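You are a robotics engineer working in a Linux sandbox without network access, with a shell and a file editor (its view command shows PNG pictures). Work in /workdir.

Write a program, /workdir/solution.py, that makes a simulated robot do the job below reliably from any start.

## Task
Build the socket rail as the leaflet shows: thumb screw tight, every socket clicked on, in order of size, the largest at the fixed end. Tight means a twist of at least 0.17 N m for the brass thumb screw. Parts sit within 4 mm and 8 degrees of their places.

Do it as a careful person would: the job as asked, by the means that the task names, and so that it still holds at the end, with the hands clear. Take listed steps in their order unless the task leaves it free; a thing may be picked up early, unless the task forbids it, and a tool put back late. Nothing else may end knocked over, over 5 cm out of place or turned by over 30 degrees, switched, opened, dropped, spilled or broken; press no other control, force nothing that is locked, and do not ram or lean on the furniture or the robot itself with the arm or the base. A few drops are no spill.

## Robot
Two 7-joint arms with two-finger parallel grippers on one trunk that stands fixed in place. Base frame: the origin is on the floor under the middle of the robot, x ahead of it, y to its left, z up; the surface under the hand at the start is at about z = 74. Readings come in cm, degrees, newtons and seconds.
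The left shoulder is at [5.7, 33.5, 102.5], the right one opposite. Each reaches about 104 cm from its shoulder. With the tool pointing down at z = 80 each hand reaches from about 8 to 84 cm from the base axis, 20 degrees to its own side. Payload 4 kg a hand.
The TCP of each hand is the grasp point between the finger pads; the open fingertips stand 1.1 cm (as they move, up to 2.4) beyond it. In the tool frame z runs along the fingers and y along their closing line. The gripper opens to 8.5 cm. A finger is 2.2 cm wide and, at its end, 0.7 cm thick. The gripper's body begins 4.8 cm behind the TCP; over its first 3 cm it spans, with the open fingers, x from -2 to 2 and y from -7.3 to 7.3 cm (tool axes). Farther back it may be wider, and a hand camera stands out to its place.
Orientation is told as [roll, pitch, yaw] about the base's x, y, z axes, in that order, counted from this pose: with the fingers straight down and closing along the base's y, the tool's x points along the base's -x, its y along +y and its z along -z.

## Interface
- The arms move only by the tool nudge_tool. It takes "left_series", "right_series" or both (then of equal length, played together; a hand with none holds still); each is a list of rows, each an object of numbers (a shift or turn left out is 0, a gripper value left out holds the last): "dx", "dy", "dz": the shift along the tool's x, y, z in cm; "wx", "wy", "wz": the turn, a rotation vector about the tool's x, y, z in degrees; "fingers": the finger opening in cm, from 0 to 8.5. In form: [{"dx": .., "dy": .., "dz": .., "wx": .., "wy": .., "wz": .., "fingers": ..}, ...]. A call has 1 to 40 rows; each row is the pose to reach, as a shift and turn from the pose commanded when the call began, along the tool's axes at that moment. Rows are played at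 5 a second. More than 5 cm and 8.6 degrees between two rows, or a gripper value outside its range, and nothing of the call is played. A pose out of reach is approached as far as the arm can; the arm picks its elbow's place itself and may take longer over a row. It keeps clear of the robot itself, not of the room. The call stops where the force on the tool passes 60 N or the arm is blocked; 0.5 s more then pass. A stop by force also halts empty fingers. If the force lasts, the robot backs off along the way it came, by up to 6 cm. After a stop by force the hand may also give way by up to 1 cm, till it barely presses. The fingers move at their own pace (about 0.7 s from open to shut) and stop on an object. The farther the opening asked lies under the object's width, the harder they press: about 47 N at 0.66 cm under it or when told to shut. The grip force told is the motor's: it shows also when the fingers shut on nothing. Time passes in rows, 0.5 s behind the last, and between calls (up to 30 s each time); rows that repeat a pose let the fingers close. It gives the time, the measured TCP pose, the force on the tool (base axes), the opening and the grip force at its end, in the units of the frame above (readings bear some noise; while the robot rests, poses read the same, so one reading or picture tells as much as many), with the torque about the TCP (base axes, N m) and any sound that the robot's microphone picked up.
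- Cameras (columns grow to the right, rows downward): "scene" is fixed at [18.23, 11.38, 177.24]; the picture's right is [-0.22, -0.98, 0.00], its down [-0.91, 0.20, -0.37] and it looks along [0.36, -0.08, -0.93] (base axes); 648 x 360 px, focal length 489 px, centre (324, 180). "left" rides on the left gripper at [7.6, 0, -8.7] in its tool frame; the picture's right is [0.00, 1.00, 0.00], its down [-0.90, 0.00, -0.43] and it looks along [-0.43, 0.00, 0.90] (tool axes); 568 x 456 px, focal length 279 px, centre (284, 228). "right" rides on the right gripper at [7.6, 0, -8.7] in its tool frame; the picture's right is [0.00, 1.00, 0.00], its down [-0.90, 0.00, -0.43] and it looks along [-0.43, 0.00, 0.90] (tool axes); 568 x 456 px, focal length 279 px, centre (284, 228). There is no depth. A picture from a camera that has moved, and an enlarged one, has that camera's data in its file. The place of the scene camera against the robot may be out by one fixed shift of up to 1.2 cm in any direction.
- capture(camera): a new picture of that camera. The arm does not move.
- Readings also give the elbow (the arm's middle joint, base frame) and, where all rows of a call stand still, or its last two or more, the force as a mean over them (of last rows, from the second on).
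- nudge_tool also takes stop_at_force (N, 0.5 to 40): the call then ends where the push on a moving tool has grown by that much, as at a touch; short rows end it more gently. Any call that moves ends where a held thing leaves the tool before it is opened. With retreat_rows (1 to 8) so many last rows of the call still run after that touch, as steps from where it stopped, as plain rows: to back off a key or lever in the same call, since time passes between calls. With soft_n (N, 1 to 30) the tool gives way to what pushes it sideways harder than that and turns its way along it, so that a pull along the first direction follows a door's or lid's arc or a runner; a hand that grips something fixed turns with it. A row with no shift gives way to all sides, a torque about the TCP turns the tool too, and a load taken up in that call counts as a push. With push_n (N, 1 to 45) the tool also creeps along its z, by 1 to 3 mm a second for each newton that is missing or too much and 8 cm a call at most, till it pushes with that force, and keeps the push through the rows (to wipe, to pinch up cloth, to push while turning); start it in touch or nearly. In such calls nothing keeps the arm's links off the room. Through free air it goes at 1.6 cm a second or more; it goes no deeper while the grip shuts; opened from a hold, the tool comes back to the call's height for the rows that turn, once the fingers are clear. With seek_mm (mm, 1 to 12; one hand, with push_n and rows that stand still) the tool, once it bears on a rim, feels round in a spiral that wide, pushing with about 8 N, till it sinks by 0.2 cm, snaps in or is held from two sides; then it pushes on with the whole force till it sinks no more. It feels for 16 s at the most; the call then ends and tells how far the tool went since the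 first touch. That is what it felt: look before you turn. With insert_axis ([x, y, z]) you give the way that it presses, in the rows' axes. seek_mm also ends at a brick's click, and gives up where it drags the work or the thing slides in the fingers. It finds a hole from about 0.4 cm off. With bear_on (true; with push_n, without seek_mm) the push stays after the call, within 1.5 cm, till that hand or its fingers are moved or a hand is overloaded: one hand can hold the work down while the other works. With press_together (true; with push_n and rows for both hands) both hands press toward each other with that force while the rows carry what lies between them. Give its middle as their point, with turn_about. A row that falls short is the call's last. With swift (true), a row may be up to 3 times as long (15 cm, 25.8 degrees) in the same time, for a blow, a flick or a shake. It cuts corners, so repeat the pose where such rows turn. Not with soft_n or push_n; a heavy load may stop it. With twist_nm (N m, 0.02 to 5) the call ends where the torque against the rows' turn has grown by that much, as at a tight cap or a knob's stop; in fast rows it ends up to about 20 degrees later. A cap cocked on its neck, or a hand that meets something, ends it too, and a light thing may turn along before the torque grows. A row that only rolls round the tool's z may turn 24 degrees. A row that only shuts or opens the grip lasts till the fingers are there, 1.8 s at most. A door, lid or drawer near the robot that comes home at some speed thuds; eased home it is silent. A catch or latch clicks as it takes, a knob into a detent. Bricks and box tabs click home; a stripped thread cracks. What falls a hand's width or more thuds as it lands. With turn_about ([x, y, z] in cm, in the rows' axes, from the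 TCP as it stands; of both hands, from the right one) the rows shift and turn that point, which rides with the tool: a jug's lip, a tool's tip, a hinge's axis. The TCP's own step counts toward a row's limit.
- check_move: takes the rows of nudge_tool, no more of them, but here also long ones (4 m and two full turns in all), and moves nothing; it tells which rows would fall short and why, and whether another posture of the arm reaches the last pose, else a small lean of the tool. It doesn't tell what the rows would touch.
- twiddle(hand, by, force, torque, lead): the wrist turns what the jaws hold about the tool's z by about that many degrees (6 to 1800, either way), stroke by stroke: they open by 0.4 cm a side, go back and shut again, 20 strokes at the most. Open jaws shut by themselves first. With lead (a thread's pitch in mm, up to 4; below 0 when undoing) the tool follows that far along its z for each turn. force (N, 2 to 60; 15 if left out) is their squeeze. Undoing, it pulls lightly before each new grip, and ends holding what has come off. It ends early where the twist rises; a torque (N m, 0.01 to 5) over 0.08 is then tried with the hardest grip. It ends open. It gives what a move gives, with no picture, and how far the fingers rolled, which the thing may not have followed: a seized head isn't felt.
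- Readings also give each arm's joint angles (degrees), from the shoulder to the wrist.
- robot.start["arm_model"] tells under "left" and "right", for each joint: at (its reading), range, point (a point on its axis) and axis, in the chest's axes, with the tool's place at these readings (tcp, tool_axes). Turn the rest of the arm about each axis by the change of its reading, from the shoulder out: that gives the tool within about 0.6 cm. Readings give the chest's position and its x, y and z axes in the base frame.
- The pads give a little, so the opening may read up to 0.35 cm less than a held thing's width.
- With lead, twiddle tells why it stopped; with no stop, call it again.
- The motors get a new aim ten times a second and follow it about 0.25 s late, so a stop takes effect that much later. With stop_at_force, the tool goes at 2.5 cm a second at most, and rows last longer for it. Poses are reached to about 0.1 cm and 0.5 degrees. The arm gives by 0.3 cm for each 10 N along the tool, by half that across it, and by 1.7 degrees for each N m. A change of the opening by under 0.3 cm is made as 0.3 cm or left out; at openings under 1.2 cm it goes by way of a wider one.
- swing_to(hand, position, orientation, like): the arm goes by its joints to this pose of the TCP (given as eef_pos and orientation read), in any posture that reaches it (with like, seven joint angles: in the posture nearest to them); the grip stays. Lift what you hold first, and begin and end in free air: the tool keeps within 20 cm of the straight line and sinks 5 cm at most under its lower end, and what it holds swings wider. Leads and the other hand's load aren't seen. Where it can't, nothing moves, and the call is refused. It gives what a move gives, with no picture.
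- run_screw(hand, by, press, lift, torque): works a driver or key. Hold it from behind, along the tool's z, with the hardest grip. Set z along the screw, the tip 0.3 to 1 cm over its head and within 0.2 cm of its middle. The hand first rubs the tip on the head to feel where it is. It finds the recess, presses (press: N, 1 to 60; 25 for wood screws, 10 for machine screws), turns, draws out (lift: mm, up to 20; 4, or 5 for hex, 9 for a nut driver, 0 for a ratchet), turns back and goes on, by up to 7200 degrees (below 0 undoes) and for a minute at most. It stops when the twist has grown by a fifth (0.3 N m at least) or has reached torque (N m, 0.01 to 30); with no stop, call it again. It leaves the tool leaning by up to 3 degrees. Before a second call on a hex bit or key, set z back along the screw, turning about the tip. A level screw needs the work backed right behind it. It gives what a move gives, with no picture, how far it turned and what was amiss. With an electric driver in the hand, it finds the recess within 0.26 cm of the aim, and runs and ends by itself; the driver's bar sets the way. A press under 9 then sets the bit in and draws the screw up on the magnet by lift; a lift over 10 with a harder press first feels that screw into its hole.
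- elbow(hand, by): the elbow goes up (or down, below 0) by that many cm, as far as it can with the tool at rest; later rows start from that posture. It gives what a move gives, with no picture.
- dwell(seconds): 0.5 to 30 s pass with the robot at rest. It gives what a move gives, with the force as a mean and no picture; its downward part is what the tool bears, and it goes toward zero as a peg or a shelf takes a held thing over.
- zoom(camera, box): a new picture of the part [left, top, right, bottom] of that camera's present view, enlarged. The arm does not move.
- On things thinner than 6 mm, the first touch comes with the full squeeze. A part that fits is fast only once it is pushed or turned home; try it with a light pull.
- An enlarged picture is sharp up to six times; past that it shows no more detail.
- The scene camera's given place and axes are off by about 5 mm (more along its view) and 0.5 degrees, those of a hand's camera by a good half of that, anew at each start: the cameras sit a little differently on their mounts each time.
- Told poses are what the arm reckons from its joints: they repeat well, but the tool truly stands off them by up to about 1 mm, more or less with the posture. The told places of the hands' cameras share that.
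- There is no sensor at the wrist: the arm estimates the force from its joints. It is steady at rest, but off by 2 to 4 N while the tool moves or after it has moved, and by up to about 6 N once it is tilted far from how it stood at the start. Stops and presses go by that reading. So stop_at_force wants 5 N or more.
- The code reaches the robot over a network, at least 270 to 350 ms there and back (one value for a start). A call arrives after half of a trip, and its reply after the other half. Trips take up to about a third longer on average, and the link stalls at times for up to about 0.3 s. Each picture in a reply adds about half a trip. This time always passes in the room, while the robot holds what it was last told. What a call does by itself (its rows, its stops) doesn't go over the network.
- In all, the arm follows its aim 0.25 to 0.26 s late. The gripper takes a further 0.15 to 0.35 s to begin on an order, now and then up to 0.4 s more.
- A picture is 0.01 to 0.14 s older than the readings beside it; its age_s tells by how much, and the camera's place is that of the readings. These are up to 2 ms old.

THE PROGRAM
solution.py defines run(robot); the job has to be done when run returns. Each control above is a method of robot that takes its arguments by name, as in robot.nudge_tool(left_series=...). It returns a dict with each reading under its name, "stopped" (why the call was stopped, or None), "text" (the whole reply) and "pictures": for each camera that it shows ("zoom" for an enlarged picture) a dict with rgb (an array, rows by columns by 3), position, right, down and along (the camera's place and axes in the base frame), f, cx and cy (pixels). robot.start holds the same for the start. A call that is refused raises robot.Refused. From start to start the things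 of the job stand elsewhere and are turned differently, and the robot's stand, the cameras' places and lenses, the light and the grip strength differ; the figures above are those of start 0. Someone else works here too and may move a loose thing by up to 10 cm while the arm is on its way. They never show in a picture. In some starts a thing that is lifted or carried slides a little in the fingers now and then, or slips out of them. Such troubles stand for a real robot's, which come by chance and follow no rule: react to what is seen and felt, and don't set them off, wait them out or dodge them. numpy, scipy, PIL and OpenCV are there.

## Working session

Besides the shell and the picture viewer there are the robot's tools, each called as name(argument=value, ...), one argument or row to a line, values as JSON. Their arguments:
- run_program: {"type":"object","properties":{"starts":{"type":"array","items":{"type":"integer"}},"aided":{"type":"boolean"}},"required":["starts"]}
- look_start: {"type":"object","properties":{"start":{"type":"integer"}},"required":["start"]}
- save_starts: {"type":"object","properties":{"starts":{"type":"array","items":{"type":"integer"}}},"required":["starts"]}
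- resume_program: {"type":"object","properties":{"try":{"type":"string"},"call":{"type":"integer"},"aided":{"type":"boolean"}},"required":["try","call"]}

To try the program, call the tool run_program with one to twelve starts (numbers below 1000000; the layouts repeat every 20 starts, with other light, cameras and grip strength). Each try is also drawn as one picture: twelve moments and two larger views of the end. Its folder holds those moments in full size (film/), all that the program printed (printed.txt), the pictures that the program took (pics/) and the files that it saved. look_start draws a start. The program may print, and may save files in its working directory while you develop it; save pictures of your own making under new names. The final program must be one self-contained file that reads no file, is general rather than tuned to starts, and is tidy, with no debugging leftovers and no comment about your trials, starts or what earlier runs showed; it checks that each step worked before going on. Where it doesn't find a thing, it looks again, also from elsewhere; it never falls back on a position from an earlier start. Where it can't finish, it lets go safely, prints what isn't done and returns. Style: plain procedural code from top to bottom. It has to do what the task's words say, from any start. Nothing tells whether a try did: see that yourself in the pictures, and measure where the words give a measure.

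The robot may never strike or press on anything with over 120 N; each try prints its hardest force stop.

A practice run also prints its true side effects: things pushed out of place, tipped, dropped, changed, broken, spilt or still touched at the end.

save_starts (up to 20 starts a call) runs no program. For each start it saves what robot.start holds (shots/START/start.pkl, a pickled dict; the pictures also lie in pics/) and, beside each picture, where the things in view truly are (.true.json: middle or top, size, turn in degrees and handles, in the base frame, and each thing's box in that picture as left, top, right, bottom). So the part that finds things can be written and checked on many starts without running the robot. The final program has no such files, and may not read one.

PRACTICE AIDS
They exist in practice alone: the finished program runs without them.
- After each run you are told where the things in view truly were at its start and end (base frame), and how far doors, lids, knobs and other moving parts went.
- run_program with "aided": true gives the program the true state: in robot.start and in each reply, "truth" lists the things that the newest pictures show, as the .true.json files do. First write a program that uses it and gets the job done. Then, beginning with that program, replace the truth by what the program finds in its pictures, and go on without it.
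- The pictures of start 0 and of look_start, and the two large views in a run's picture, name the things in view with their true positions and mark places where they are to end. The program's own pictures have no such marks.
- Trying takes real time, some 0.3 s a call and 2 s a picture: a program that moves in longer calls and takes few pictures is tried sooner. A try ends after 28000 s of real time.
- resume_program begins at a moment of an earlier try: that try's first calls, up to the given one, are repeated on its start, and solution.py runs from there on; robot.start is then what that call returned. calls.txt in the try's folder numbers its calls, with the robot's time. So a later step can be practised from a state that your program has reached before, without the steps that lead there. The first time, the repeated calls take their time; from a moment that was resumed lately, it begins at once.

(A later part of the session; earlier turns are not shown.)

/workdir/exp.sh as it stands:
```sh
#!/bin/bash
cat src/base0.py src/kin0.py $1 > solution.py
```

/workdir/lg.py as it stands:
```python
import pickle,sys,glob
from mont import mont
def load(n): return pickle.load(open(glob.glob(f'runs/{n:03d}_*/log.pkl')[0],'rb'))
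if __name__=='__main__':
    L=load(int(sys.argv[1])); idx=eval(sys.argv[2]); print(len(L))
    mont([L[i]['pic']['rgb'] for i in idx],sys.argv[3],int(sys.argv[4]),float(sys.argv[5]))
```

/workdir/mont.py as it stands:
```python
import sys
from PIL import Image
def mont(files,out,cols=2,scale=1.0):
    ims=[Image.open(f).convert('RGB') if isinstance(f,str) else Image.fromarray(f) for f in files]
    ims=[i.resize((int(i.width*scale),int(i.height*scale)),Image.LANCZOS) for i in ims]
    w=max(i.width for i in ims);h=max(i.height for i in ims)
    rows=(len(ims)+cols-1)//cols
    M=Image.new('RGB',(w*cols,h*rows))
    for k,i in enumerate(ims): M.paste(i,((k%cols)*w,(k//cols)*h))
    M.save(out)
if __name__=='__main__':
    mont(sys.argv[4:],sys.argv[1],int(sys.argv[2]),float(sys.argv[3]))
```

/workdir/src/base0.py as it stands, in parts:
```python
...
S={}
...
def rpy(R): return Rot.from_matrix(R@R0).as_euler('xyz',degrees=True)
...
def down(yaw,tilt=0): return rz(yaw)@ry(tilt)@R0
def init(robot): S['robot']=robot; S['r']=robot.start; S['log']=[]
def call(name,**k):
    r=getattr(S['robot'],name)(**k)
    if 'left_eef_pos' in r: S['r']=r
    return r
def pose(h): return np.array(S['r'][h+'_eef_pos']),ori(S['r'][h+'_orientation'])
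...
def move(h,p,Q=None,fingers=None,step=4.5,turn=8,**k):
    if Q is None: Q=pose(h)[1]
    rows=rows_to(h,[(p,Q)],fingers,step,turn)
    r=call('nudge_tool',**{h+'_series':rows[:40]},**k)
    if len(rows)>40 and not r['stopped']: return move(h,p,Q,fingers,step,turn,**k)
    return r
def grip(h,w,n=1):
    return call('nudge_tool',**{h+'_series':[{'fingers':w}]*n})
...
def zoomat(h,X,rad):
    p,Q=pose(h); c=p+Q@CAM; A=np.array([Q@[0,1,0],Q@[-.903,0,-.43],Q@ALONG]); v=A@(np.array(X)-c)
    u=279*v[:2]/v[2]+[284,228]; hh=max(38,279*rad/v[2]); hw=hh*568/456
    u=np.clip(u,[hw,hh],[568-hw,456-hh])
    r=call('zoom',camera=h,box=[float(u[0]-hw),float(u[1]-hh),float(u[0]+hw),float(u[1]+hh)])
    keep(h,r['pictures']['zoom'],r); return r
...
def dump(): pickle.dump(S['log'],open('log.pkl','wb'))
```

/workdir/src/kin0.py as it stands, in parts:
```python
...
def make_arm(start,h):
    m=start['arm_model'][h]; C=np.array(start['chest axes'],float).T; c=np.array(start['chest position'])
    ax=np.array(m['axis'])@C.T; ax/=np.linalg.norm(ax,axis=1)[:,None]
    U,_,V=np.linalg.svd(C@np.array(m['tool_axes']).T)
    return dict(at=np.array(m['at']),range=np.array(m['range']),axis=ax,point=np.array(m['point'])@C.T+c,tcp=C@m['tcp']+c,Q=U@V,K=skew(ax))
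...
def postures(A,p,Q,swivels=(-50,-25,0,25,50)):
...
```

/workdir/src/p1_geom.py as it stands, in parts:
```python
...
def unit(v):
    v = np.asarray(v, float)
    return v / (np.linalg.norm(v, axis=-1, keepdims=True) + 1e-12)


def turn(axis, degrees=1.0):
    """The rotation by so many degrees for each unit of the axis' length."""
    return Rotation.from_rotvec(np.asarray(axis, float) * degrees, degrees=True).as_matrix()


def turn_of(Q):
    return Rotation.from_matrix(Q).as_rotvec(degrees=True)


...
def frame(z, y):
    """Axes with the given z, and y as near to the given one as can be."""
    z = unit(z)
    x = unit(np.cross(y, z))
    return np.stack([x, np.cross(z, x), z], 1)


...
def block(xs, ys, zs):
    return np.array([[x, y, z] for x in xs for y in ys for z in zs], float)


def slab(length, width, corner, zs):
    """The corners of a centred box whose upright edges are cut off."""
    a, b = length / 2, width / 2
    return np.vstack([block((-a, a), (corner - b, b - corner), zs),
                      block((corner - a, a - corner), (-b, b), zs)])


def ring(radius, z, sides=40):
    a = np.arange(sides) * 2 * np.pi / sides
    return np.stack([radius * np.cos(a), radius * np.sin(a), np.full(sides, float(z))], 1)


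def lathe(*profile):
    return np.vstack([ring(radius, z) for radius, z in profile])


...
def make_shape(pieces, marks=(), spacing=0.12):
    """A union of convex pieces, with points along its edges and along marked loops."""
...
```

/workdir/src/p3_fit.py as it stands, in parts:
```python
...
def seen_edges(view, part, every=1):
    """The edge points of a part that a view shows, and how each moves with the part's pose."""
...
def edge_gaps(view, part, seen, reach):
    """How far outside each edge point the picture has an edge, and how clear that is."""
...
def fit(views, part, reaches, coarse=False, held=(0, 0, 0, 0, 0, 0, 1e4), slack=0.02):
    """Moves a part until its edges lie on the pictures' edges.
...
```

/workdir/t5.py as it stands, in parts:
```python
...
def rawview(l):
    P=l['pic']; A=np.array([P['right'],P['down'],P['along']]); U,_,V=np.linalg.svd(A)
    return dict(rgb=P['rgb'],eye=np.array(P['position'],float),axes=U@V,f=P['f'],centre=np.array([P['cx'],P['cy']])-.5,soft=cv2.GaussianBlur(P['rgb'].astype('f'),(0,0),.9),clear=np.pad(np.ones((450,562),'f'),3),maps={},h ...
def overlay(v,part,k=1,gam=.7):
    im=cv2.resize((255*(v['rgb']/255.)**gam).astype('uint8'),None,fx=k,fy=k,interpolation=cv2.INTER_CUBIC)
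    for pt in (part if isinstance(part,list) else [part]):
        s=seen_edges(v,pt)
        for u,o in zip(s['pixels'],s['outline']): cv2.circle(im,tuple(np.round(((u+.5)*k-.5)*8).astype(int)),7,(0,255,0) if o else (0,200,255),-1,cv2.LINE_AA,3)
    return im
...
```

```bash
cd /workdir; cat > shp.py <<'E'
from t5 import *
from scipy.spatial import cKDTree
def border_map(view,colour):
    return view['maps'][colour]
def shapefit(groups,make,par,free,reaches=(.12,.08,.06,.04,.04,.03,.03),slack=.05,verbose=True):
    """groups: list of [views, part]; make(par,view)->shape"""
    for reach in reaches:
        Hs=np.zeros((len(free),)*2); gs=np.zeros(len(free))
        shapes={}
        def sh(k,key):
            if (k,key) not in shapes:
                q=dict(par)
                if k is not None: q[k]+=.005
                shapes[k,key]=make(q,key)
            return shapes[k,key]
        for G in groups:
            views,part=G[:2]; key=part.get('key'); part['shape']=sh(None,key); part=G[1]=fit(views,part,[reach]*3,slack=slack,held=part.get('held',(0,0,0,0,0,0,1e4)))
            n=6+2*len(views); m=len(free); H=np.diag(np.r_[np.array(part.get('held',np.zeros(7)))[:6]+1e-5,np.full(n-6,(.003/slack)**2),np.zeros(m)]); g=np.zeros(n+m); g[6:n]=-(.003/slack)**2*part['give']
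            for i,v in enumerate(views):
                v=dict(v,eye=v['eye']-part['give'][2*i:2*i+2]@v['axes'][:2]); s=seen_edges(v,part); gap,w=edge_gaps(v,part,s,reach); w=w/len(w)
                J=np.zeros((len(w),n+m)); J[:,:6]=s['moves'][:,:6]; J[:,6+2*i:8+2*i]=s['normal']
                feat=lambda s:np.c_[s['pixels'],30*s['normal'][:,0]**2,30*s['normal'].prod(1)]
                for j,k in enumerate(free):
                    s2=seen_edges(v,dict(part,shape=sh(k,key))); d,ix=cKDTree(feat(s2)).query(feat(s))
                    a=((s2['pixels'][ix]-s['pixels'])*s2['normal'][ix]).sum(1)*(s2['normal'][ix]*s['normal']).sum(1)*s['cm']/.005
                    J[:,n+j]=np.where(abs(a)<2,a,0)
                H+=(J.T*w)@J; g+=J.T@(w*gap)
            Hi=np.linalg.inv(H[:n,:n]); Hs+=H[n:,n:]-H[n:,:n]@Hi@H[:n,n:]; gs+=g[n:]-H[n:,:n]@Hi@g[:n]
        d=np.linalg.solve(Hs+3e-4*np.eye(len(free)),gs)
        for k,x in zip(free,d): par[k]+=float(np.clip(x,-.08,.08))
    if verbose: print({k:round(v,3) for k,v in par.items()},'sd',np.sqrt(np.diag(np.linalg.inv(Hs+1e-7*np.eye(len(free)))))*.002)
    return par
MOUNT=np.array([7.644,0,-8.707]); a_=np.arctan2(.43,.903); MAX=np.array([[0,1,0],[-np.cos(a_),0,-np.sin(a_)],[-np.sin(a_),0,np.cos(a_)]])
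def pads(q,w):
    tip=q['tip'] if w>8 else q['tip3']; r=q['r']; a=np.linspace(0,np.pi/2,7); hw=q['hw']; y=w/2+(q['dy'] if w>8 else q['dy3'])
    prof=[(s*(hw-r+r*np.cos(t)),tip-r+r*np.sin(t)) for s in(1,-1) for t in a]+[(s*hw,tip-q['len']) for s in (1,-1)]
    return [np.array([[x,s*yy,z] for x,z in prof for yy in(y,y+q['th'])]) for s in(1,-1)]
E
cat > t6.py <<'E'
from shp import *
par=dict(tip=1.1,tip3=2.35,r=.45,hw=1.1,len=3.75,th=.7,dy=0,dy3=0)
G=[]
for s in range(10):
    L=pickle.load(open(f'runs/007_start{s}/log.pkl','rb'))
    for o in (4,11):
        V=[dict(rawview(l),eye=MOUNT,axes=MAX) for l in L[o:o+2]]
        G.append([V,dict(p=np.zeros(3),Q=np.eye(3),colour=None,key=8.52,shape=make_shape(pads(par,8.52)))])
        best=max((fit(G[-1][0],dict(G[-1][1],p=d),[.3,.3,.2,.2,.1,.1,.05],slack=1e-4,held=(0,0,0,3,3,3,1e4)) for d in np.vstack([np.zeros(3),np.eye(3)*.3,-np.eye(3)*.3])),key=lambda p:p['match'])
        G[-1][1]=best
shapefit(G,lambda q,w:make_shape(pads(q,w)),par,['r','hw','len','th'],slack=1e-4)
T=np.array([np.r_[g[1]['p'],turn_of(g[1]['Q']),g[1]['match'],g[1]['detail']] for g in G]); print(T,T.mean(0),T.std(0))
mont([overlay(v,g[1]) for g in G[:2] for v in g[0]],'m1.png',4,.8)
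E
time python3 t6.py
```

```text
{'tip': 1.1, 'tip3': 2.35, 'r': 0.487, 'hw': 1.096, 'len': 3.742, 'th': 0.661, 'dy': 0, 'dy3': 0} sd [0.006 0.001 0.003 0.001]
[[ 0.005 -0.032  0.185 -0.156  0.193 -0.031  0.842  0.682]
 [-0.249  0.043  0.621  0.207 -0.053 -0.054  0.811  0.692]
 [-0.164  0.159 -0.189  0.02  -0.061 -0.066  0.867  0.553]
 [ 0.433 -0.151 -0.233  0.163  0.014  0.159  0.864  0.729]
 [-0.026  0.06   0.029  0.09  -0.02  -0.129  0.828  0.526]
 [ 0.21  -0.025 -0.027  0.222  0.059  0.227  0.851  0.642]
 [-0.305 -0.04   0.217  0.112  0.236  0.058  0.859  0.578]
 [ 0.097 -0.154 -0.386  0.398 -0.315 -0.134  0.884  0.605]
 [ 0.179 -0.058 -0.157  0.143 -0.027  0.229  0.857  0.487]
 [ 0.018 -0.141 -0.086  0.273  0.121 -0.263  0.857  0.522]
 [ 0.089 -0.338  0.002  0.194 -0.047  0.229  0.848  0.705]
 [ 0.101  0.239 -0.351 -0.102  0.059 -0.212  0.903  0.752]
 [-0.145  0.157  0.355 -0.004 -0.183  0.004  0.815  0.552]
 [ 0.037  0.193 -0.252  0.029  0.305 -0.087  0.899  0.715]
 [ 0.153 -0.034  0.244  0.063  0.069 -0.204  0.791  0.698]
 [-0.387  0.032 -0.088 -0.357 -0.578 -0.062  0.422  0.131]
 [-0.067 -0.053 -0.429  0.139 -0.603  0.15   0.851  0.519]
 [ 0.441  0.201 -0.279  0.275 -0.024  0.168  0.857  0.577]
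 [ 0.039  0.038 -0.435 -0.113  0.203  0.024  0.908  0.533]
 [ 0.193 -0.07  -0.428 -0.269 -0.351 -0.001  0.898  0.616]] [ 0.033  0.001 -0.084  0.066 -0.05   0.     0.836  0.591] [0.211 0.139 0.284 0.186 0.242 0.149 0.1   0.132]
real	0m4.730s
user	0m4.441s
sys	0m0.190s
```

View /workdir/m1.png

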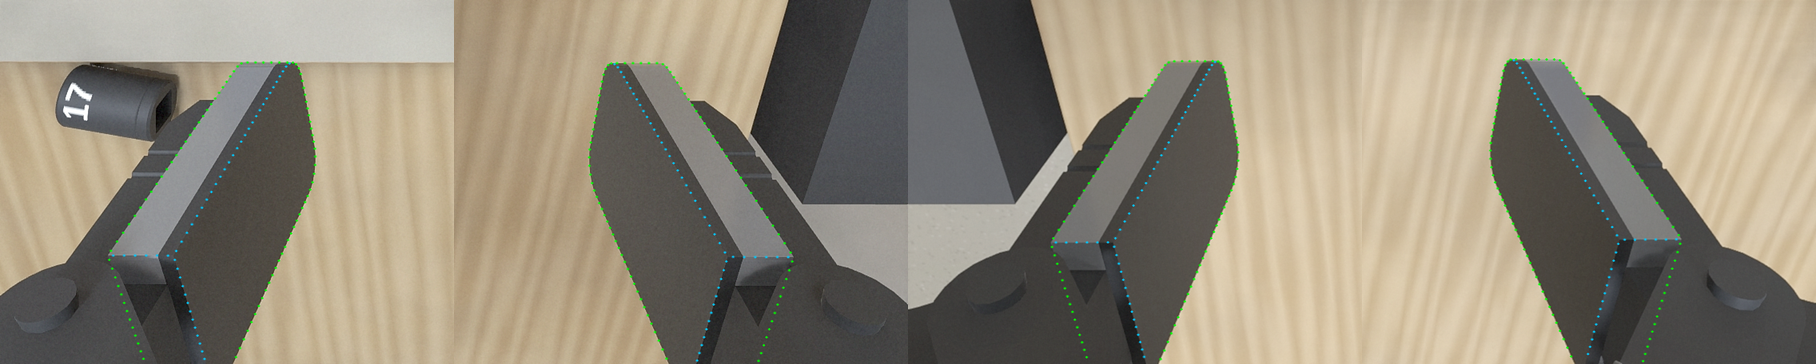

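```bash
cd /workdir; cat >> shp.py <<'E'
PP=dict(tip=1.05,tip3=2.35,r=.49,hw=1.1,len=3.75,th=.66,dy=0,dy3=0)
def calib(L):
    V=[dict(rawview(l),eye=MOUNT,axes=MAX) for l in L]
    P=dict(p=np.zeros(3),Q=np.eye(3),colour=None,shape=make_shape(pads(PP,8.52)))
    best=max((fit(V,dict(P,p=d),[.3,.3,.2,.2,.1,.1,.05],slack=1e-4,held=(0,0,0,3,3,3,1e4)) for d in np.vstack([np.zeros(3),block((-.3,.3),(-.2,.2),(-.3,.3))])),key=lambda p:p['match'])
    return fit(V,best,[.05,.04,.03,.03],slack=1e-4)
def calview(l,C):
    v=rawview(l); c=C[l['hand']]; Qt=v['axes'].T@MAX; pt=v['eye']-Qt@MOUNT
    v['tool']=(pt,Qt); v['eye']=pt+Qt@c['Q'].T@(MOUNT-c['p']); v['axes']=MAX@c['Q']@Qt.T
    return v
def cal_of(s):
    L=pickle.load(open(f'runs/007_start{s}/log.pkl','rb')); return {'left':calib(L[4:6]),'right':calib(L[11:13])}
def multistart(V,part,d=.25,held=(0,0,0,1,1,1,1e4)):
    return max((fit(V,dict(part,p=part['p']+o),[.3,.3,.2,.15,.1,.1,.06],held=held,slack=.05) for o in np.vstack([np.zeros(3),np.eye(3)*d,-np.eye(3)*d])),key=lambda p:p['match']+p['detail']/2)
E
cat > t7.py <<'E'
from shp import *
from lg import load
C=cal_of(0); L3=load(3); L4=load(4)
def clip(q,k=None):
    return make_shape([slab(q['fl'],q['fw'],q['fc'],(0,q['z1'])),slab(q['nl'],q['nw'],q['nc'],(q['z1'],q['z2'])),slab(q['pl'],q['pw'],q['pc'],(q['z2'],q['z3'])),
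      np.vstack([slab(q['s'],q['s'],q['sc'],(q['z3'],q['z4'])),slab(q['t'],q['t'],q['sc'],(q['z5'],))])])
par=dict(fl=3.75,fw=2.55,fc=.25,z1=.42,nl=3.75,nw=1.45,nc=.2,z2=.9,pl=3.8,pw=2.8,pc=.25,z3=1.25,s=1.2,sc=.06,z4=2.33,t=.9,z5=2.5)
V=[calview(l,C) for l in L3[2:7]]
P=multistart(V,dict(p=np.array([62.3,-13,75.2]),Q=turn(Z,31),colour=None,shape=clip(par)))
G=[[V,P]]; shapefit(G,clip,par,list(par),reaches=(.1,.08,.06,.05,.04,.04,.03,.03,.03)); P=G[0][1]; print(P['p'],turn_of(P['Q']),P['give'],P['match'],P['detail'])
ims=[overlay(v,P) for v in V[:3]]
def stop(q,k=None):
    return make_shape([slab(q['fl'],q['fw'],q['fc'],(0,q['z1'])),slab(q['nl'],q['nw'],q['nc'],(q['z1'],q['z2'])),slab(q['pl'],q['pw'],q['pc'],(q['z2'],q['z3'])),block((-q['a']/2,q['a']/2),(-q['b']/2,q['b']/2),(q['z3'],q['z4']))],[(ring(q['h'],q['z4'],20),Z)])
par=dict(fl=2.7,fw=2.55,fc=.2,z1=.42,nl=2.7,nw=1.3,nc=.02,z2=.9,pl=2.7,pw=2.8,pc=.2,z3=1.25,a=2.3,b=2.4,z4=2.2,h=.35)
V=[calview(l,C) for l in L3[7:10]]
P=multistart(V,dict(p=np.array([45.9,-7,75.2]),Q=turn(Z,47),colour=None,shape=stop(par)))
G=[[V,P]]; shapefit(G,stop,par,[k for k in par if k!='nc'],reaches=(.1,.08,.06,.05,.04,.04,.03,.03,.03)); P=G[0][1]; print(P['p'],turn_of(P['Q']),P['give'],P['match'],P['detail'])
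ims+=[overlay(v,P,gam=.5) for v in V[:3]]
mont(ims,'m1.png',3,1)
E
time python3 t7.py
```

```text
{'fl': 3.713, 'fw': 2.509, 'fc': 0.203, 'z1': 0.532, 'nl': 3.777, 'nw': 1.521, 'nc': 0.172, 'z2': 0.922, 'pl': 3.773, 'pw': 2.79, 'pc': 0.233, 'z3': 1.272, 's': 1.235, 'sc': 0.028, 'z4': 2.402, 't': 0.921, 'z5': 2.586} sd [0.02  0.019 0.015 0.012 0.019 0.103 0.056 0.014 0.009 0.007 0.006 0.012 0.008 0.007 0.015 0.01  0.015]
[ 62.314 -12.982  75.145] [ 0.108  0.232 30.503] [ 0.027  0.009 -0.006 -0.015 -0.022  0.027 -0.001 -0.015  0.001  0.007] 0.5132266822856952 0.3986247364973862
{'fl': 2.702, 'fw': 2.481, 'fc': 0.214, 'z1': 0.425, 'nl': 2.747, 'nw': 1.172, 'nc': 0.02, 'z2': 0.825, 'pl': 2.703, 'pw': 2.802, 'pc': 0.23, 'z3': 1.202, 'a': 2.202, 'b': 2.405, 'z4': 2.2, 'h': 0.384} sd [0.019 0.031 0.02  0.013 0.065 0.064 0.015 0.011 0.01  0.015 0.013 0.01  0.011 0.013 0.008]
[45.887 -7.024 75.239] [-0.063  0.091 46.998] [ 0.011 -0.001 -0.01  -0.013 -0.013  0.019] 0.5176549889131129 0.5040643939487076
real	0m8.570s
user	0m8.520s
sys	0m0.083s
```

View /workdir/m1.png

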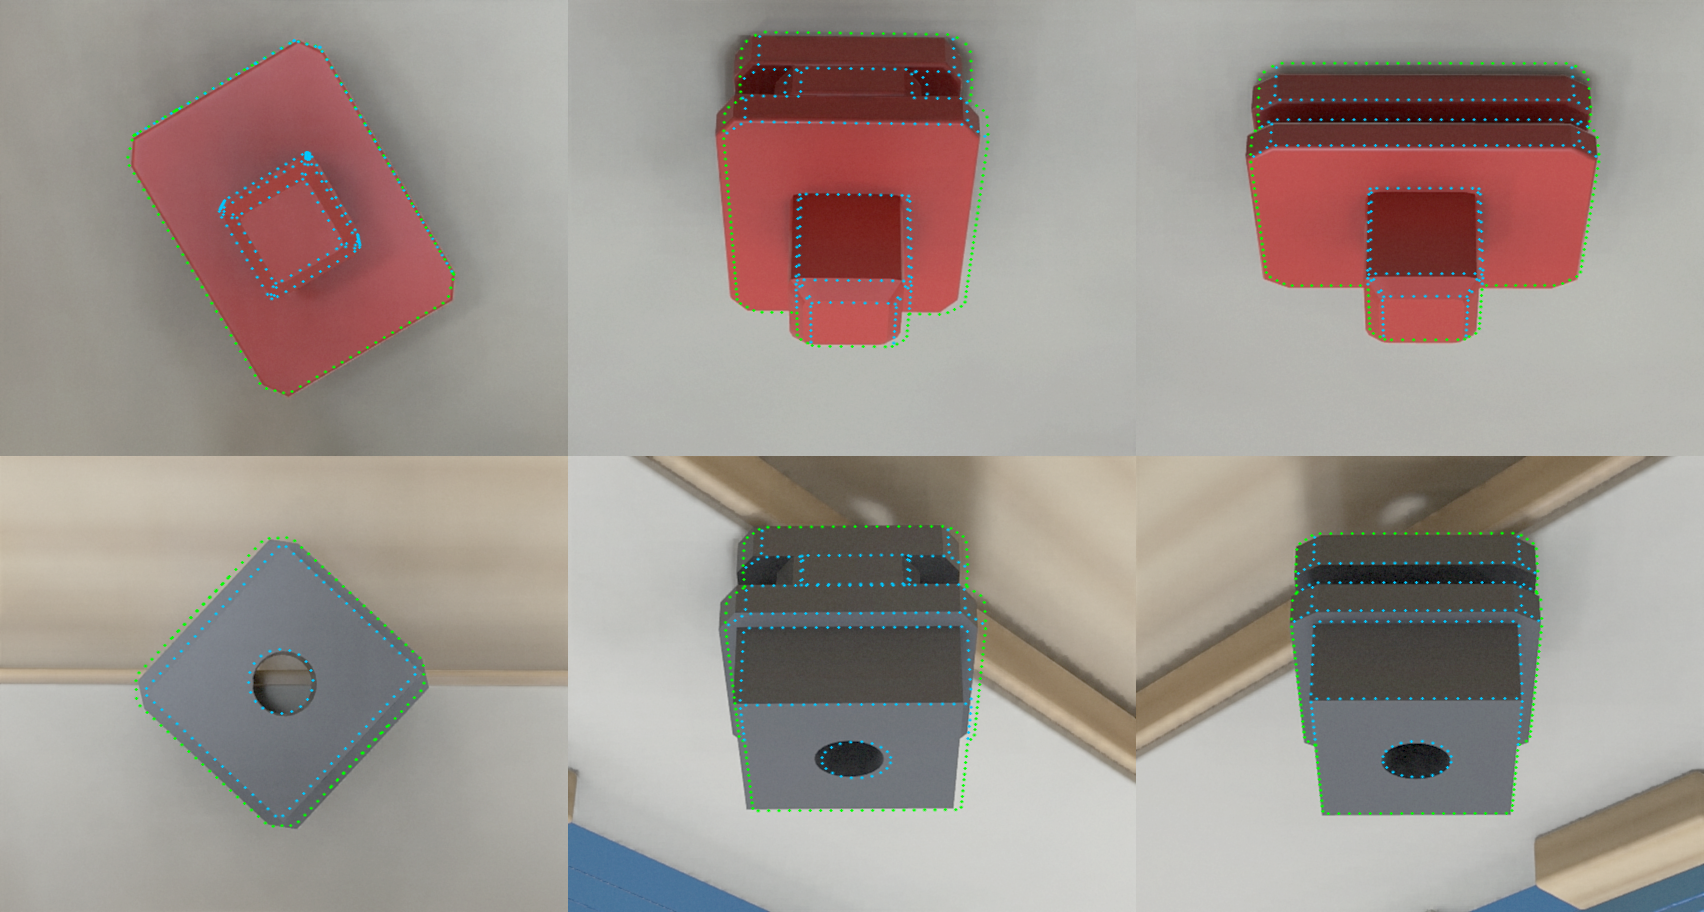

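```bash
cd /workdir; python3 - <<'E'
s=open('shp.py').read()
s=s.replace("part=G[1]=fit(views,part,[reach]*3,slack=slack,held=part.get('held',(0,0,0,0,0,0,1e4)))","part=G[1]=fit(views,part,[.15,.15,.1,.1,.07]+[reach]*3,slack=slack,held=part.get('held',(0,0,0,0,0,0,1e4)))")
s+='''
def gv(V,P): return [dict(v,eye=v['eye']-P['give'][2*i:2*i+2]@v['axes'][:2]) for i,v in enumerate(V)]
'''
open('shp.py','w').write(s)
s=open('t7.py').read()
s=s.replace("for v in V[:3]]","for v in gv(V,P)[:3]]").replace("z1=.42,nl=3.75,nw=1.45,nc=.2,z2=.9","z1=.42,nl=3.75,nw=1.3,nc=.2,z2=.85")
open('t7.py','w').write(s)
E
python3 t7.py
```

```text
{'fl': 3.701, 'fw': 2.487, 'fc': 0.198, 'z1': 0.525, 'nl': 3.778, 'nw': 1.194, 'nc': 0.083, 'z2': 0.927, 'pl': 3.78, 'pw': 2.791, 'pc': 0.242, 'z3': 1.278, 's': 1.234, 'sc': 0.024, 'z4': 2.409, 't': 0.921, 'z5': 2.593} sd [0.021 0.019 0.014 0.013 0.021 0.035 0.043 0.015 0.008 0.006 0.01  0.013 0.007 0.006 0.016 0.01  0.015]
[ 62.324 -12.996  75.134] [ 0.005  0.272 30.523] [ 0.042  0.001 -0.069 -0.012 -0.039  0.028  0.015 -0.018 -0.002 -0.002] 0.6643008448480432 0.46843107583149257
{'fl': 2.704, 'fw': 2.476, 'fc': 0.201, 'z1': 0.428, 'nl': 2.752, 'nw': 1.207, 'nc': 0.02, 'z2': 0.828, 'pl': 2.707, 'pw': 2.802, 'pc': 0.236, 'z3': 1.207, 'a': 2.206, 'b': 2.405, 'z4': 2.208, 'h': 0.385} sd [0.018 0.019 0.016 0.012 0.017 0.031 0.012 0.007 0.008 0.013 0.01  0.008 0.008 0.01  0.005]
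[45.927 -7.022 75.216] [-0.114  0.083 46.98 ] [ 0.039 -0.012 -0.053 -0.015 -0.043  0.019] 0.8534586839744932 0.6657622167812053
```

```bash
cd /workdir; cat > t8.py <<'E'
from shp import *
from lg import load
C=cal_of(0); L3=load(3); L4=load(4)
def rail(q,k=None):
    w=q['w']/2; g=q['g']/2; L=q['L']
    lips=[np.array([[x,s*y,z] for x,y in((0,w),(L,w),(L,g),(q['cl'],g),(0,g+q['cw'])) for z in(q['z1'],q['z2'])]) for s in(1,-1)]
    walls=[block((0,L),(s*w,s*(w-.22)),(q['z0'],q['z1'])) for s in(1,-1)]
    return make_shape([block((0,L+q['el']),(-w,w),(0,q['z0']))]+lips+walls+[block((-q['bl'],-q['bg']),(-q['bw']/2,q['bw']/2),(0,q['bz'])),block((L,L+q['el']),(-q['ew']/2,q['ew']/2),(q['z0'],q['ez']))],[(ring(q['hr'],q['z0'],16)+[q['hx'],0,0],Z)],spacing=.25)
par=dict(w=3.1,g=1.6,L=33.3,z0=.8,z1=1.35,z2=1.55,cl=.45,cw=.17,bl=5.5,bg=.03,bw=4,bz=.8,el=1.5,ew=3.15,ez=2.4,hr=.25,hx=1.3)
V=[calview(l,C) for l in [L3[0],L3[10],L3[11],L3[13]]+L4[8:11]]
P=dict(p=np.array([54.1,-12.6,75.2]),Q=turn(Z,90),colour=None,shape=rail(par),held=(0,0,1e3,1e5,1e5,0,1e4))
for v in V[1:]:
    def bp(u,z):
        d=v['axes'].T@np.r_[(np.array(u)-v['centre'])/v['f'],1]; return v['eye']+d*(z-v['eye'][2])/d[2]
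    if v is V[1]: print(bp([276,222],76.7),bp([276,410],76.7),bp([352,312],76),bp([273,195],76),bp([273,432],76))
    if v is V[4]: print(bp([171,224],76.7),bp([171,416],76.7),bp([268,224],77.6),bp([172,424],77.6))
mont([overlay(v,P) for v in V[1:]],'m1.png',3,.8)
pickle.dump((V,par),open('tmp.pkl','wb'))
E
python3 t8.py
```

```text
[ 52.511 -12.258  76.7  ] [ 55.863 -12.271  76.7  ] [ 54.177 -10.871  76.   ] [ 52.015 -12.319  76.   ] [ 56.385 -12.336  76.   ]
[52.49  21.013 76.7  ] [55.83 21.02 76.7 ] [52.481 22.714 77.6  ] [55.807 21.13  77.6  ]
```

View /workdir/m1.png

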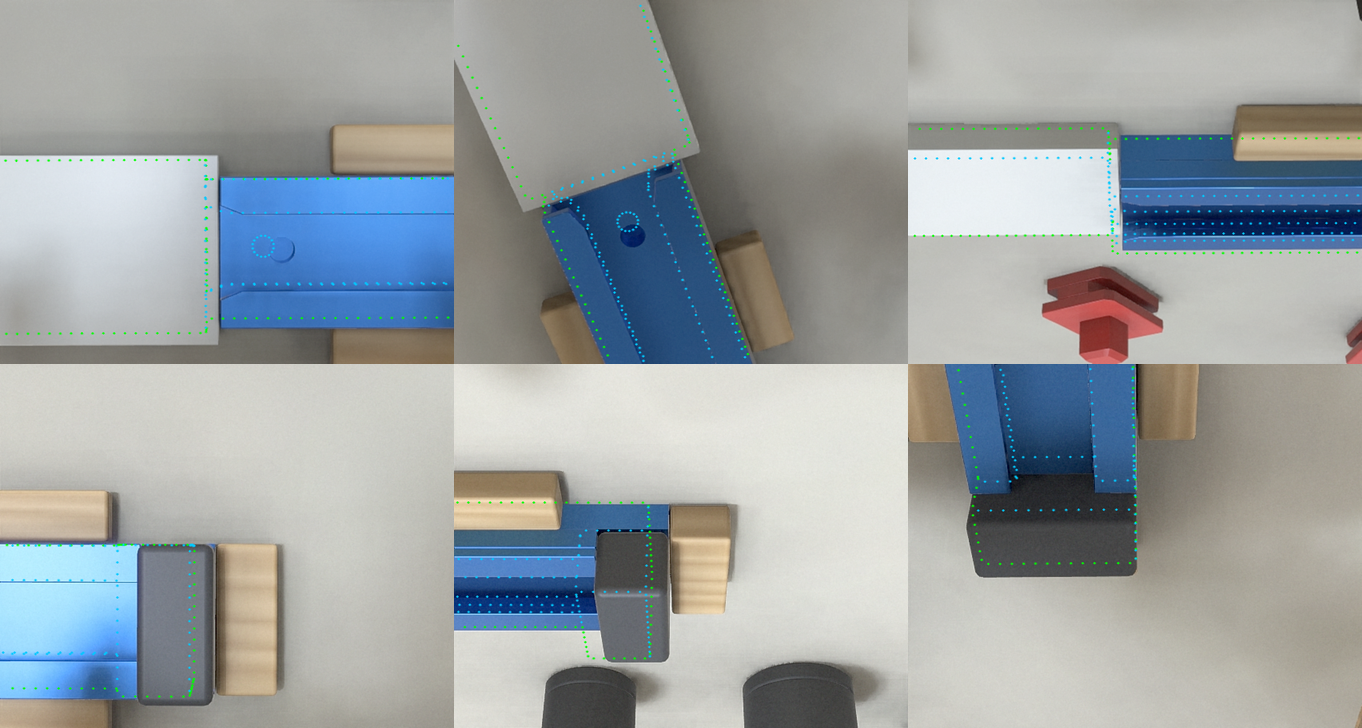

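```bash
cd /workdir; cat > t9.py <<'E'
exec(open('t8.py').read().split("for v in V[1:]")[0])
par=dict(w=3.35,g=1.7,L=33.3,z0=.9,z1=1.42,z2=1.62,cl=.45,cw=.19,bl=6,bg=.04,bw=4.35,bz=.9,el=1.6,ew=3.35,ez=2.5,hr=.28,hx=1.4)
P.update(p=np.array([54.18,-12.27,75.2]),shape=rail(par))
G=[[V,P]]
import shp
shapefit(G,rail,par,[k for k in par if k not in('z1',)],reaches=(.1,.08,.06,.05,.04,.04,.03,.03,.03)); P=G[0][1]; print(P['p'],turn_of(P['Q']),P['give'],P['match'],P['detail'])
mont([overlay(v,P) for v in gv(V,P)[1:]],'m1.png',3,1)
# sockets
def sock(q,k=None):
    r=q['r']; return make_shape([lathe((r-q['c0'],0),(r,q['c0']),(r,q['h']-q['c1']),(r-q['c1'],q['h']))])
def zto(a): return frame(a,np.cross(a,Z) if abs(a[2])<.9 else Y)
def hd(a): return turn(Z,a)@X
for idx,c,ax,r in (([0,1],[62.2,26.7,77.1],Z,1.75),([3,4],[60.7,10.9,76.4],hd(-70),1.2),([6],[69.9,35.8,76.7],hd(-134),1.55),([7],[60.8,39.6,75.3],hd(-12),1.35)):
    q=dict(r=r,c0=.1,c1=.1,h=3.8); W=[calview(L4[i],C) for i in idx]
    P=multistart(W,dict(p=np.array(c)-1.9*ax,Q=zto(ax),colour=None,shape=sock(q))); G=[[W,P]]
    shapefit(G,sock,q,['r','h','c0','c1'] if len(idx)>1 else ['r']); print(G[0][1]['p']+1.9*G[0][1]['Q'][:,2],G[0][1]['match'],G[0][1]['give'])
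def screw(q,k=None):
    return make_shape([lathe((q['r']-.06,0),(q['r'],.06),(q['r'],q['z1'])),lathe((q['rc'],q['z1']),(q['rc'],q['z2'])),lathe((q['rh'],q['z2']),(q['rh'],q['z3']-q['c']),(q['rh']-q['c'],q['z3']))],spacing=.08)
W=[calview(l,C) for l in L4[11:15]]
def tri(vs,us):
    A=np.zeros((3,3));b=np.zeros(3)
    for v,u in zip(vs,us):
        d=unit(v['axes'].T@np.r_[(np.array(u)-v['centre'])/v['f'],1]); M=np.eye(3)-np.outer(d,d); A+=M;b+=M@v['eye']
    return np.linalg.solve(A,b)
tip=tri(W[:3],[(302,41),(119,186),(372,145)]); top=tri([W[0],W[1]],[(412,355),(476,207)]); print(tip,top,np.linalg.norm(top-tip))
q=dict(r=.25,z1=2.3,rc=.55,z2=2.9,rh=1.05,z3=4.0,c=.08)
P=multistart(W,dict(p=tip,Q=zto(unit(top-tip)),colour=None,shape=screw(q))); G=[[W,P]]; shapefit(G,screw,q,list(q),reaches=(.15,.12,.1,.08,.06,.05,.04,.04,.03)); P=G[0][1]; print(P['p'],P['Q'][:,2],P['match'],P['give'])
mont([overlay(v,P) for v in gv(W,P)],'m2.png',4,.8)
E
python3 t9.py
```

```text
{'w': 3.385, 'g': 1.715, 'L': 33.428, 'z0': 0.701, 'z1': 1.42, 'z2': 1.434, 'cl': 0.506, 'cw': 0.175, 'bl': 6.18, 'bg': 0.009, 'bw': 4.404, 'bz': 0.72, 'el': 1.587, 'ew': 3.404, 'ez': 2.309, 'hr': 0.302, 'hx': 1.459} sd [0.004 0.005 0.015 0.013 0.005 0.016 0.023 0.018 0.007 0.007 0.008 0.007 0.009 0.014 0.008 0.013]
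[ 54.167 -12.34   75.2  ] [-0.     0.    89.868] [ 0.026  0.064  0.005  0.034  0.043 -0.005 -0.006 -0.06   0.013 -0.024 -0.006  0.044  0.033  0.023] 0.6292026245143194 0.6007168216605312
{'r': 1.753, 'c0': 0.078, 'c1': 0.058, 'h': 3.87} sd [0.005 0.202 0.208 0.004]
[62.233 26.678 77.051] 0.8013360998709644 [-0.001 -0.002  0.002  0.002]
{'r': 1.172, 'c0': 0.004, 'c1': 0.064, 'h': 3.783} sd [0.004 0.012 0.01  0.007]
[60.694 10.863 76.441] 0.649933204059504 [ 0.006  0.024  0.012 -0.021]
{'r': 1.519, 'c0': 0.1, 'c1': 0.1, 'h': 3.8} sd [0.019]
[69.651 35.548 77.03 ] 0.7451397585494955 [0. 0.]
{'r': 1.334, 'c0': 0.1, 'c1': 0.1, 'h': 3.8} sd [0.01]
[60.736 39.569 75.453] 0.7885893099199903 [ 0.001 -0.   ]
[ 48.604 -32.843  76.574] [ 52.884 -31.266  76.607] 4.561501434420345
{'r': 0.285, 'z1': 2.303, 'rc': 0.528, 'z2': 2.928, 'rh': 1.127, 'z3': 4.04, 'c': 0.109} sd [0.004 0.01  0.008 0.01  0.005 0.011 0.008]
[ 48.982 -32.865  76.844] [ 0.929  0.367 -0.052] 0.30533678897552385 [-0.011 -0.021 -0.026 -0.002 -0.023  0.025 -0.044 -0.02 ]
```

View /workdir/m1.png

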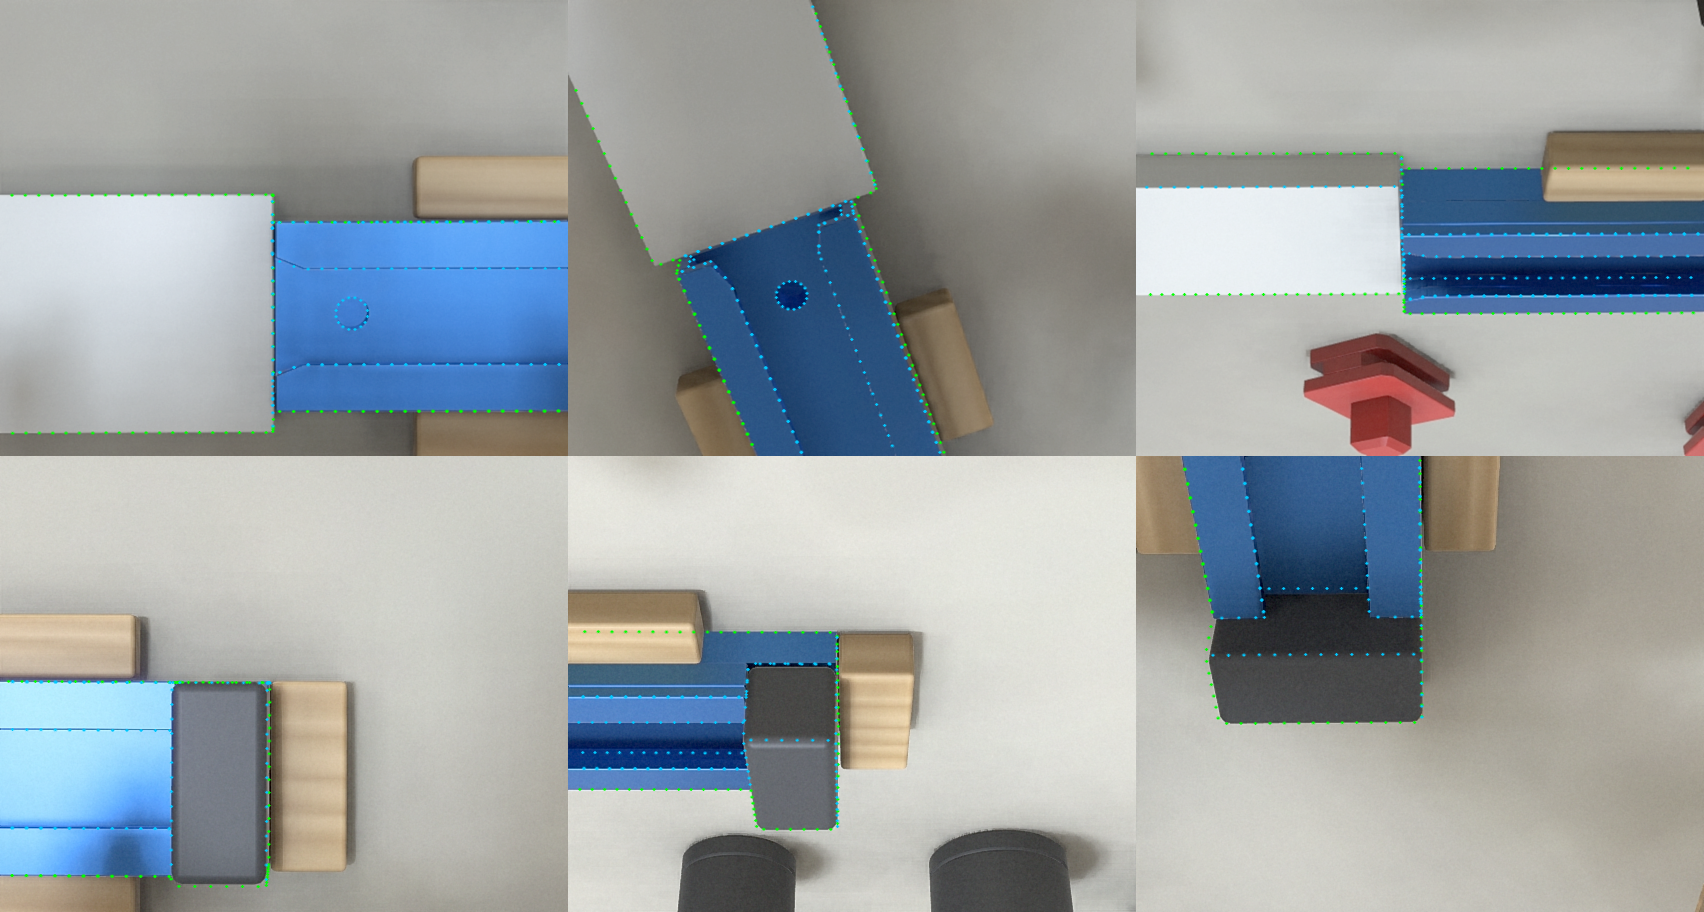

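View /workdir/m2.png

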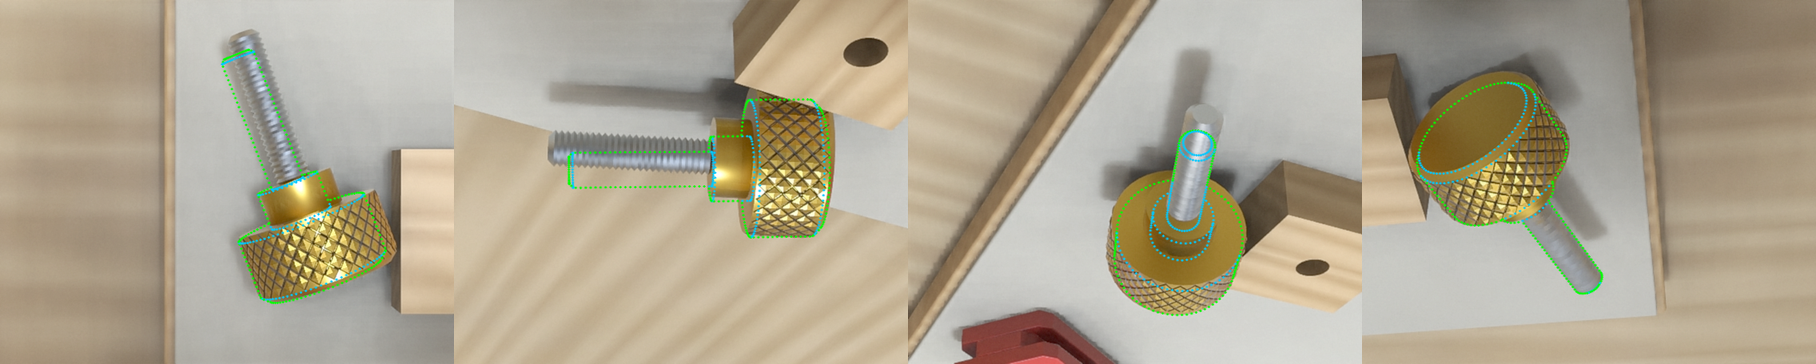

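```bash
cd /workdir; python3 - <<'E'
s=open('t9.py').read()
a=s.index("par=dict(w=3.35"); b=s.index("# sockets"); c=s.index("for idx,c"); d=s.index("def screw")
s=s[:a]+s[b:c]+s[d:]
s=s.replace("q=dict(r=.25,z1=2.3,rc=.55,z2=2.9,rh=1.05,z3=4.0,c=.08)","q=dict(r=.29,z1=2.6,rc=.6,z2=3.25,rh=1.2,z3=4.5,c=.1)")
s=s.replace("multistart(W,dict(p=tip,Q=zto(unit(top-tip)),colour=None,shape=screw(q)))","dict(p=tip+[0,0,-.15],Q=zto(unit(top-tip)),colour=None,shape=screw(q))")
s+='''
def holder(q,k=None): return make_shape([block((-q['a']/2,q['a']/2),(-q['b']/2,q['b']/2),(0,q['h']))],[(ring(q['r'],q['h'],16),Z)])
print(tri([W[1],W[2]],[(515,65),(506,334)]),tri([W[1],W[2]],[(351,101),(477,270)]))
'''
open('t10.py','w').write(s)
E
python3 t10.py
```

```text
[ 48.604 -32.843  76.574] [ 52.884 -31.266  76.607] 4.561501434420345
{'r': 0.292, 'z1': 2.613, 'rc': 0.651, 'z2': 3.214, 'rh': 1.222, 'z3': 4.415, 'c': 0.115} sd [0.003 0.008 0.005 0.008 0.004 0.009 0.006]
[ 48.633 -32.829  76.529] [0.941 0.337 0.002] 0.5425531206392687 [ 0.037 -0.045 -0.029  0.007 -0.095  0.025 -0.052 -0.024]
[ 52.022 -28.787  76.472] [ 50.603 -30.165  76.492]
```

View /workdir/m2.png

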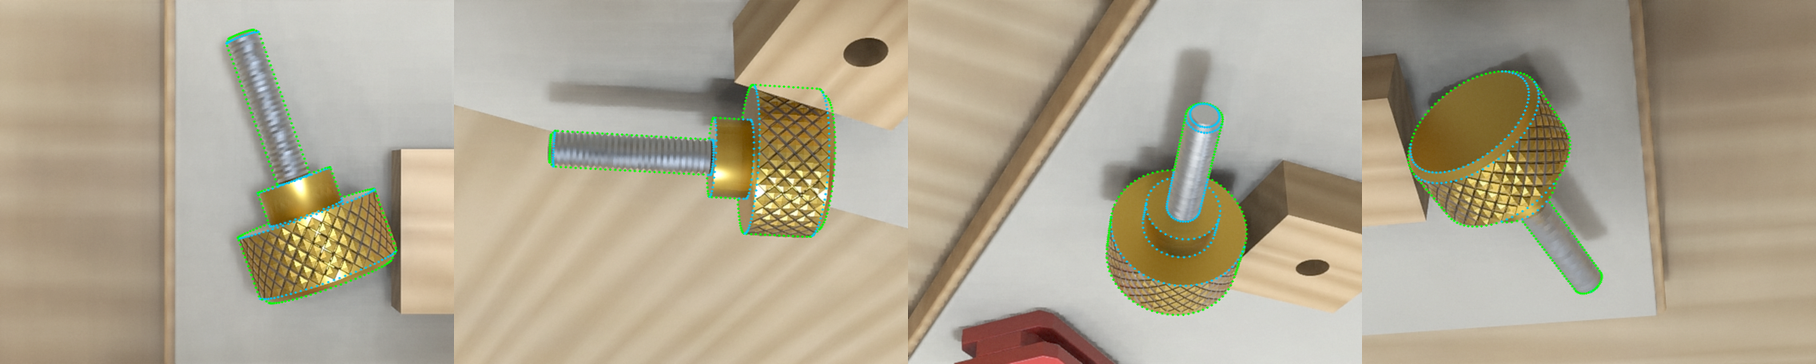

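```bash
cd /workdir
cat >> src/kin0.py <<'E'
np.set_printoptions(precision=2,suppress=True,linewidth=160)
def sw(h,p,Q,s=(0,)):
    A=S.setdefault(h,make_arm(S['robot'].start,h))
    p=np.array(p,float); qs=postures(A,p,Q,s); q0=np.array(S['r'][h+'_joint angles'])
    if not len(qs): print('none',p); return
    q=qs[np.argmin(np.abs(qs-q0).max(1))]
    r=call('swing_to',hand=h,position=p.tolist(),orientation=rpy(Q).tolist(),like=q.tolist())
    if r['stopped']: print(r['stopped'])
def show(h,tag=''):
    r=S['r']; print(tag,'t',r['time'],r[h+'_eef_pos'],r[h+'_orientation'],'F',r[h+'_ft_force'],'M',r[h+'_moment'],'w',r[h+'_grip_width'],r[h+'_grip_force'],[l for l in r['text'].split('\n') if not l.startswith(('left','right','chest','time'))])
def tip(w): return -3.27+np.sqrt(5.7**2-(w/2-.55)**2)
E
cat > e5.py <<'E'
def run(robot):
    init(robot); h='right'; rxx,ryy=54.17,-12.33
    sw('left',[45,35,100],down(90))
    for k,(x,y,yaw) in enumerate([(62.32,-13,-149.5),(65.8,-2.1,-94),(63.7,3.9,-110)]):
        sw(h,[x,y,88],down(yaw)); z=75.2+1.35+tip(1.2)
        move(h,[x,y,z+3],down(yaw),fingers=3); move(h,[x,y,z],down(yaw),stop_at_force=8); show(h,'at')
        grip(h,0); show(h,'grip'); move(h,[x,y,z+5],down(yaw)); zoomat(h,[x,y,81.5],3)
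        Q=down(-90) if k!=1 else down(-180)
        move(h,[rxx,ryy-3,z+3],Q); move(h,[rxx,ryy-3,z+.75],Q); show(h,'block'); zoomat(h,[rxx,ryy-2,76.5],4)
        for d in (-1.2,0.5,2.5,8):
            move(h,[rxx,ryy+d,z+.75],Q,stop_at_force=15); show(h,'slide')
        zoomat(h,[rxx,ryy+8,76.5],4)
        move(h,[rxx,ryy+18,z+.75],Q,stop_at_force=15); show(h,'slide')
        move(h,[rxx,ryy+33.4-1.9-3.8*k+.3,z+.75],Q,stop_at_force=15); show(h,'home')
        grip(h,3); move(h,pose(h)[0]+[0,0,6]); zoomat(h,pose(h)[0]*[1,1,0]+[0,0,77],5)
    sw(h,[45,-30,100],down(-90)); h='left'
    for k,(x,y,yaw,d) in enumerate([(62.23,26.7,90,3.5),(62.2,20.1,90,2.9)]):
        sw(h,[x,y,88],down(yaw)); z=75.2+1.8+tip(d)
        move(h,[x,y,z+4],down(yaw),fingers=d+1.4); move(h,[x,y,z],down(yaw),stop_at_force=8); show(h,'at')
        grip(h,0); show(h,'grip'); move(h,[x,y,z+5.5],down(yaw)); zoomat(h,[x,y,82.5],3)
        Q=down(90+30*k); c=np.array([rxx,ryy+33.4-1.9-3.8*k,z+.7+1.2])
        move(h,c+[0,0,3.5],Q); move(h,c+[0,0,1.7],Q); zoomat(h,c-[0,0,4],4); print('goal',c)
        move(h,c-[0,0,.3],Q,stop_at_force=6); show(h,'touch')
        if k==1:
            for i in range(4):
                call('nudge_tool',left_series=[{'wz':5},{'wz':10},{'wz':10}],push_n=6); show(h,'turn')
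        for f in (10,20,30,40):
            call('nudge_tool',left_series=[{'dz':0}]*6,push_n=f); show(h,f'push {f}')
        zoomat(h,c-[0,0,4],4)
        move(h,pose(h)[0]+[0,0,.8],Q,stop_at_force=5); show(h,'pull')
        grip(h,d+1); move(h,pose(h)[0]+[0,0,6]); zoomat(h,c-[0,0,2],4)
    dump()
E
./exp.sh e5.py
```

```text
(no output)
```

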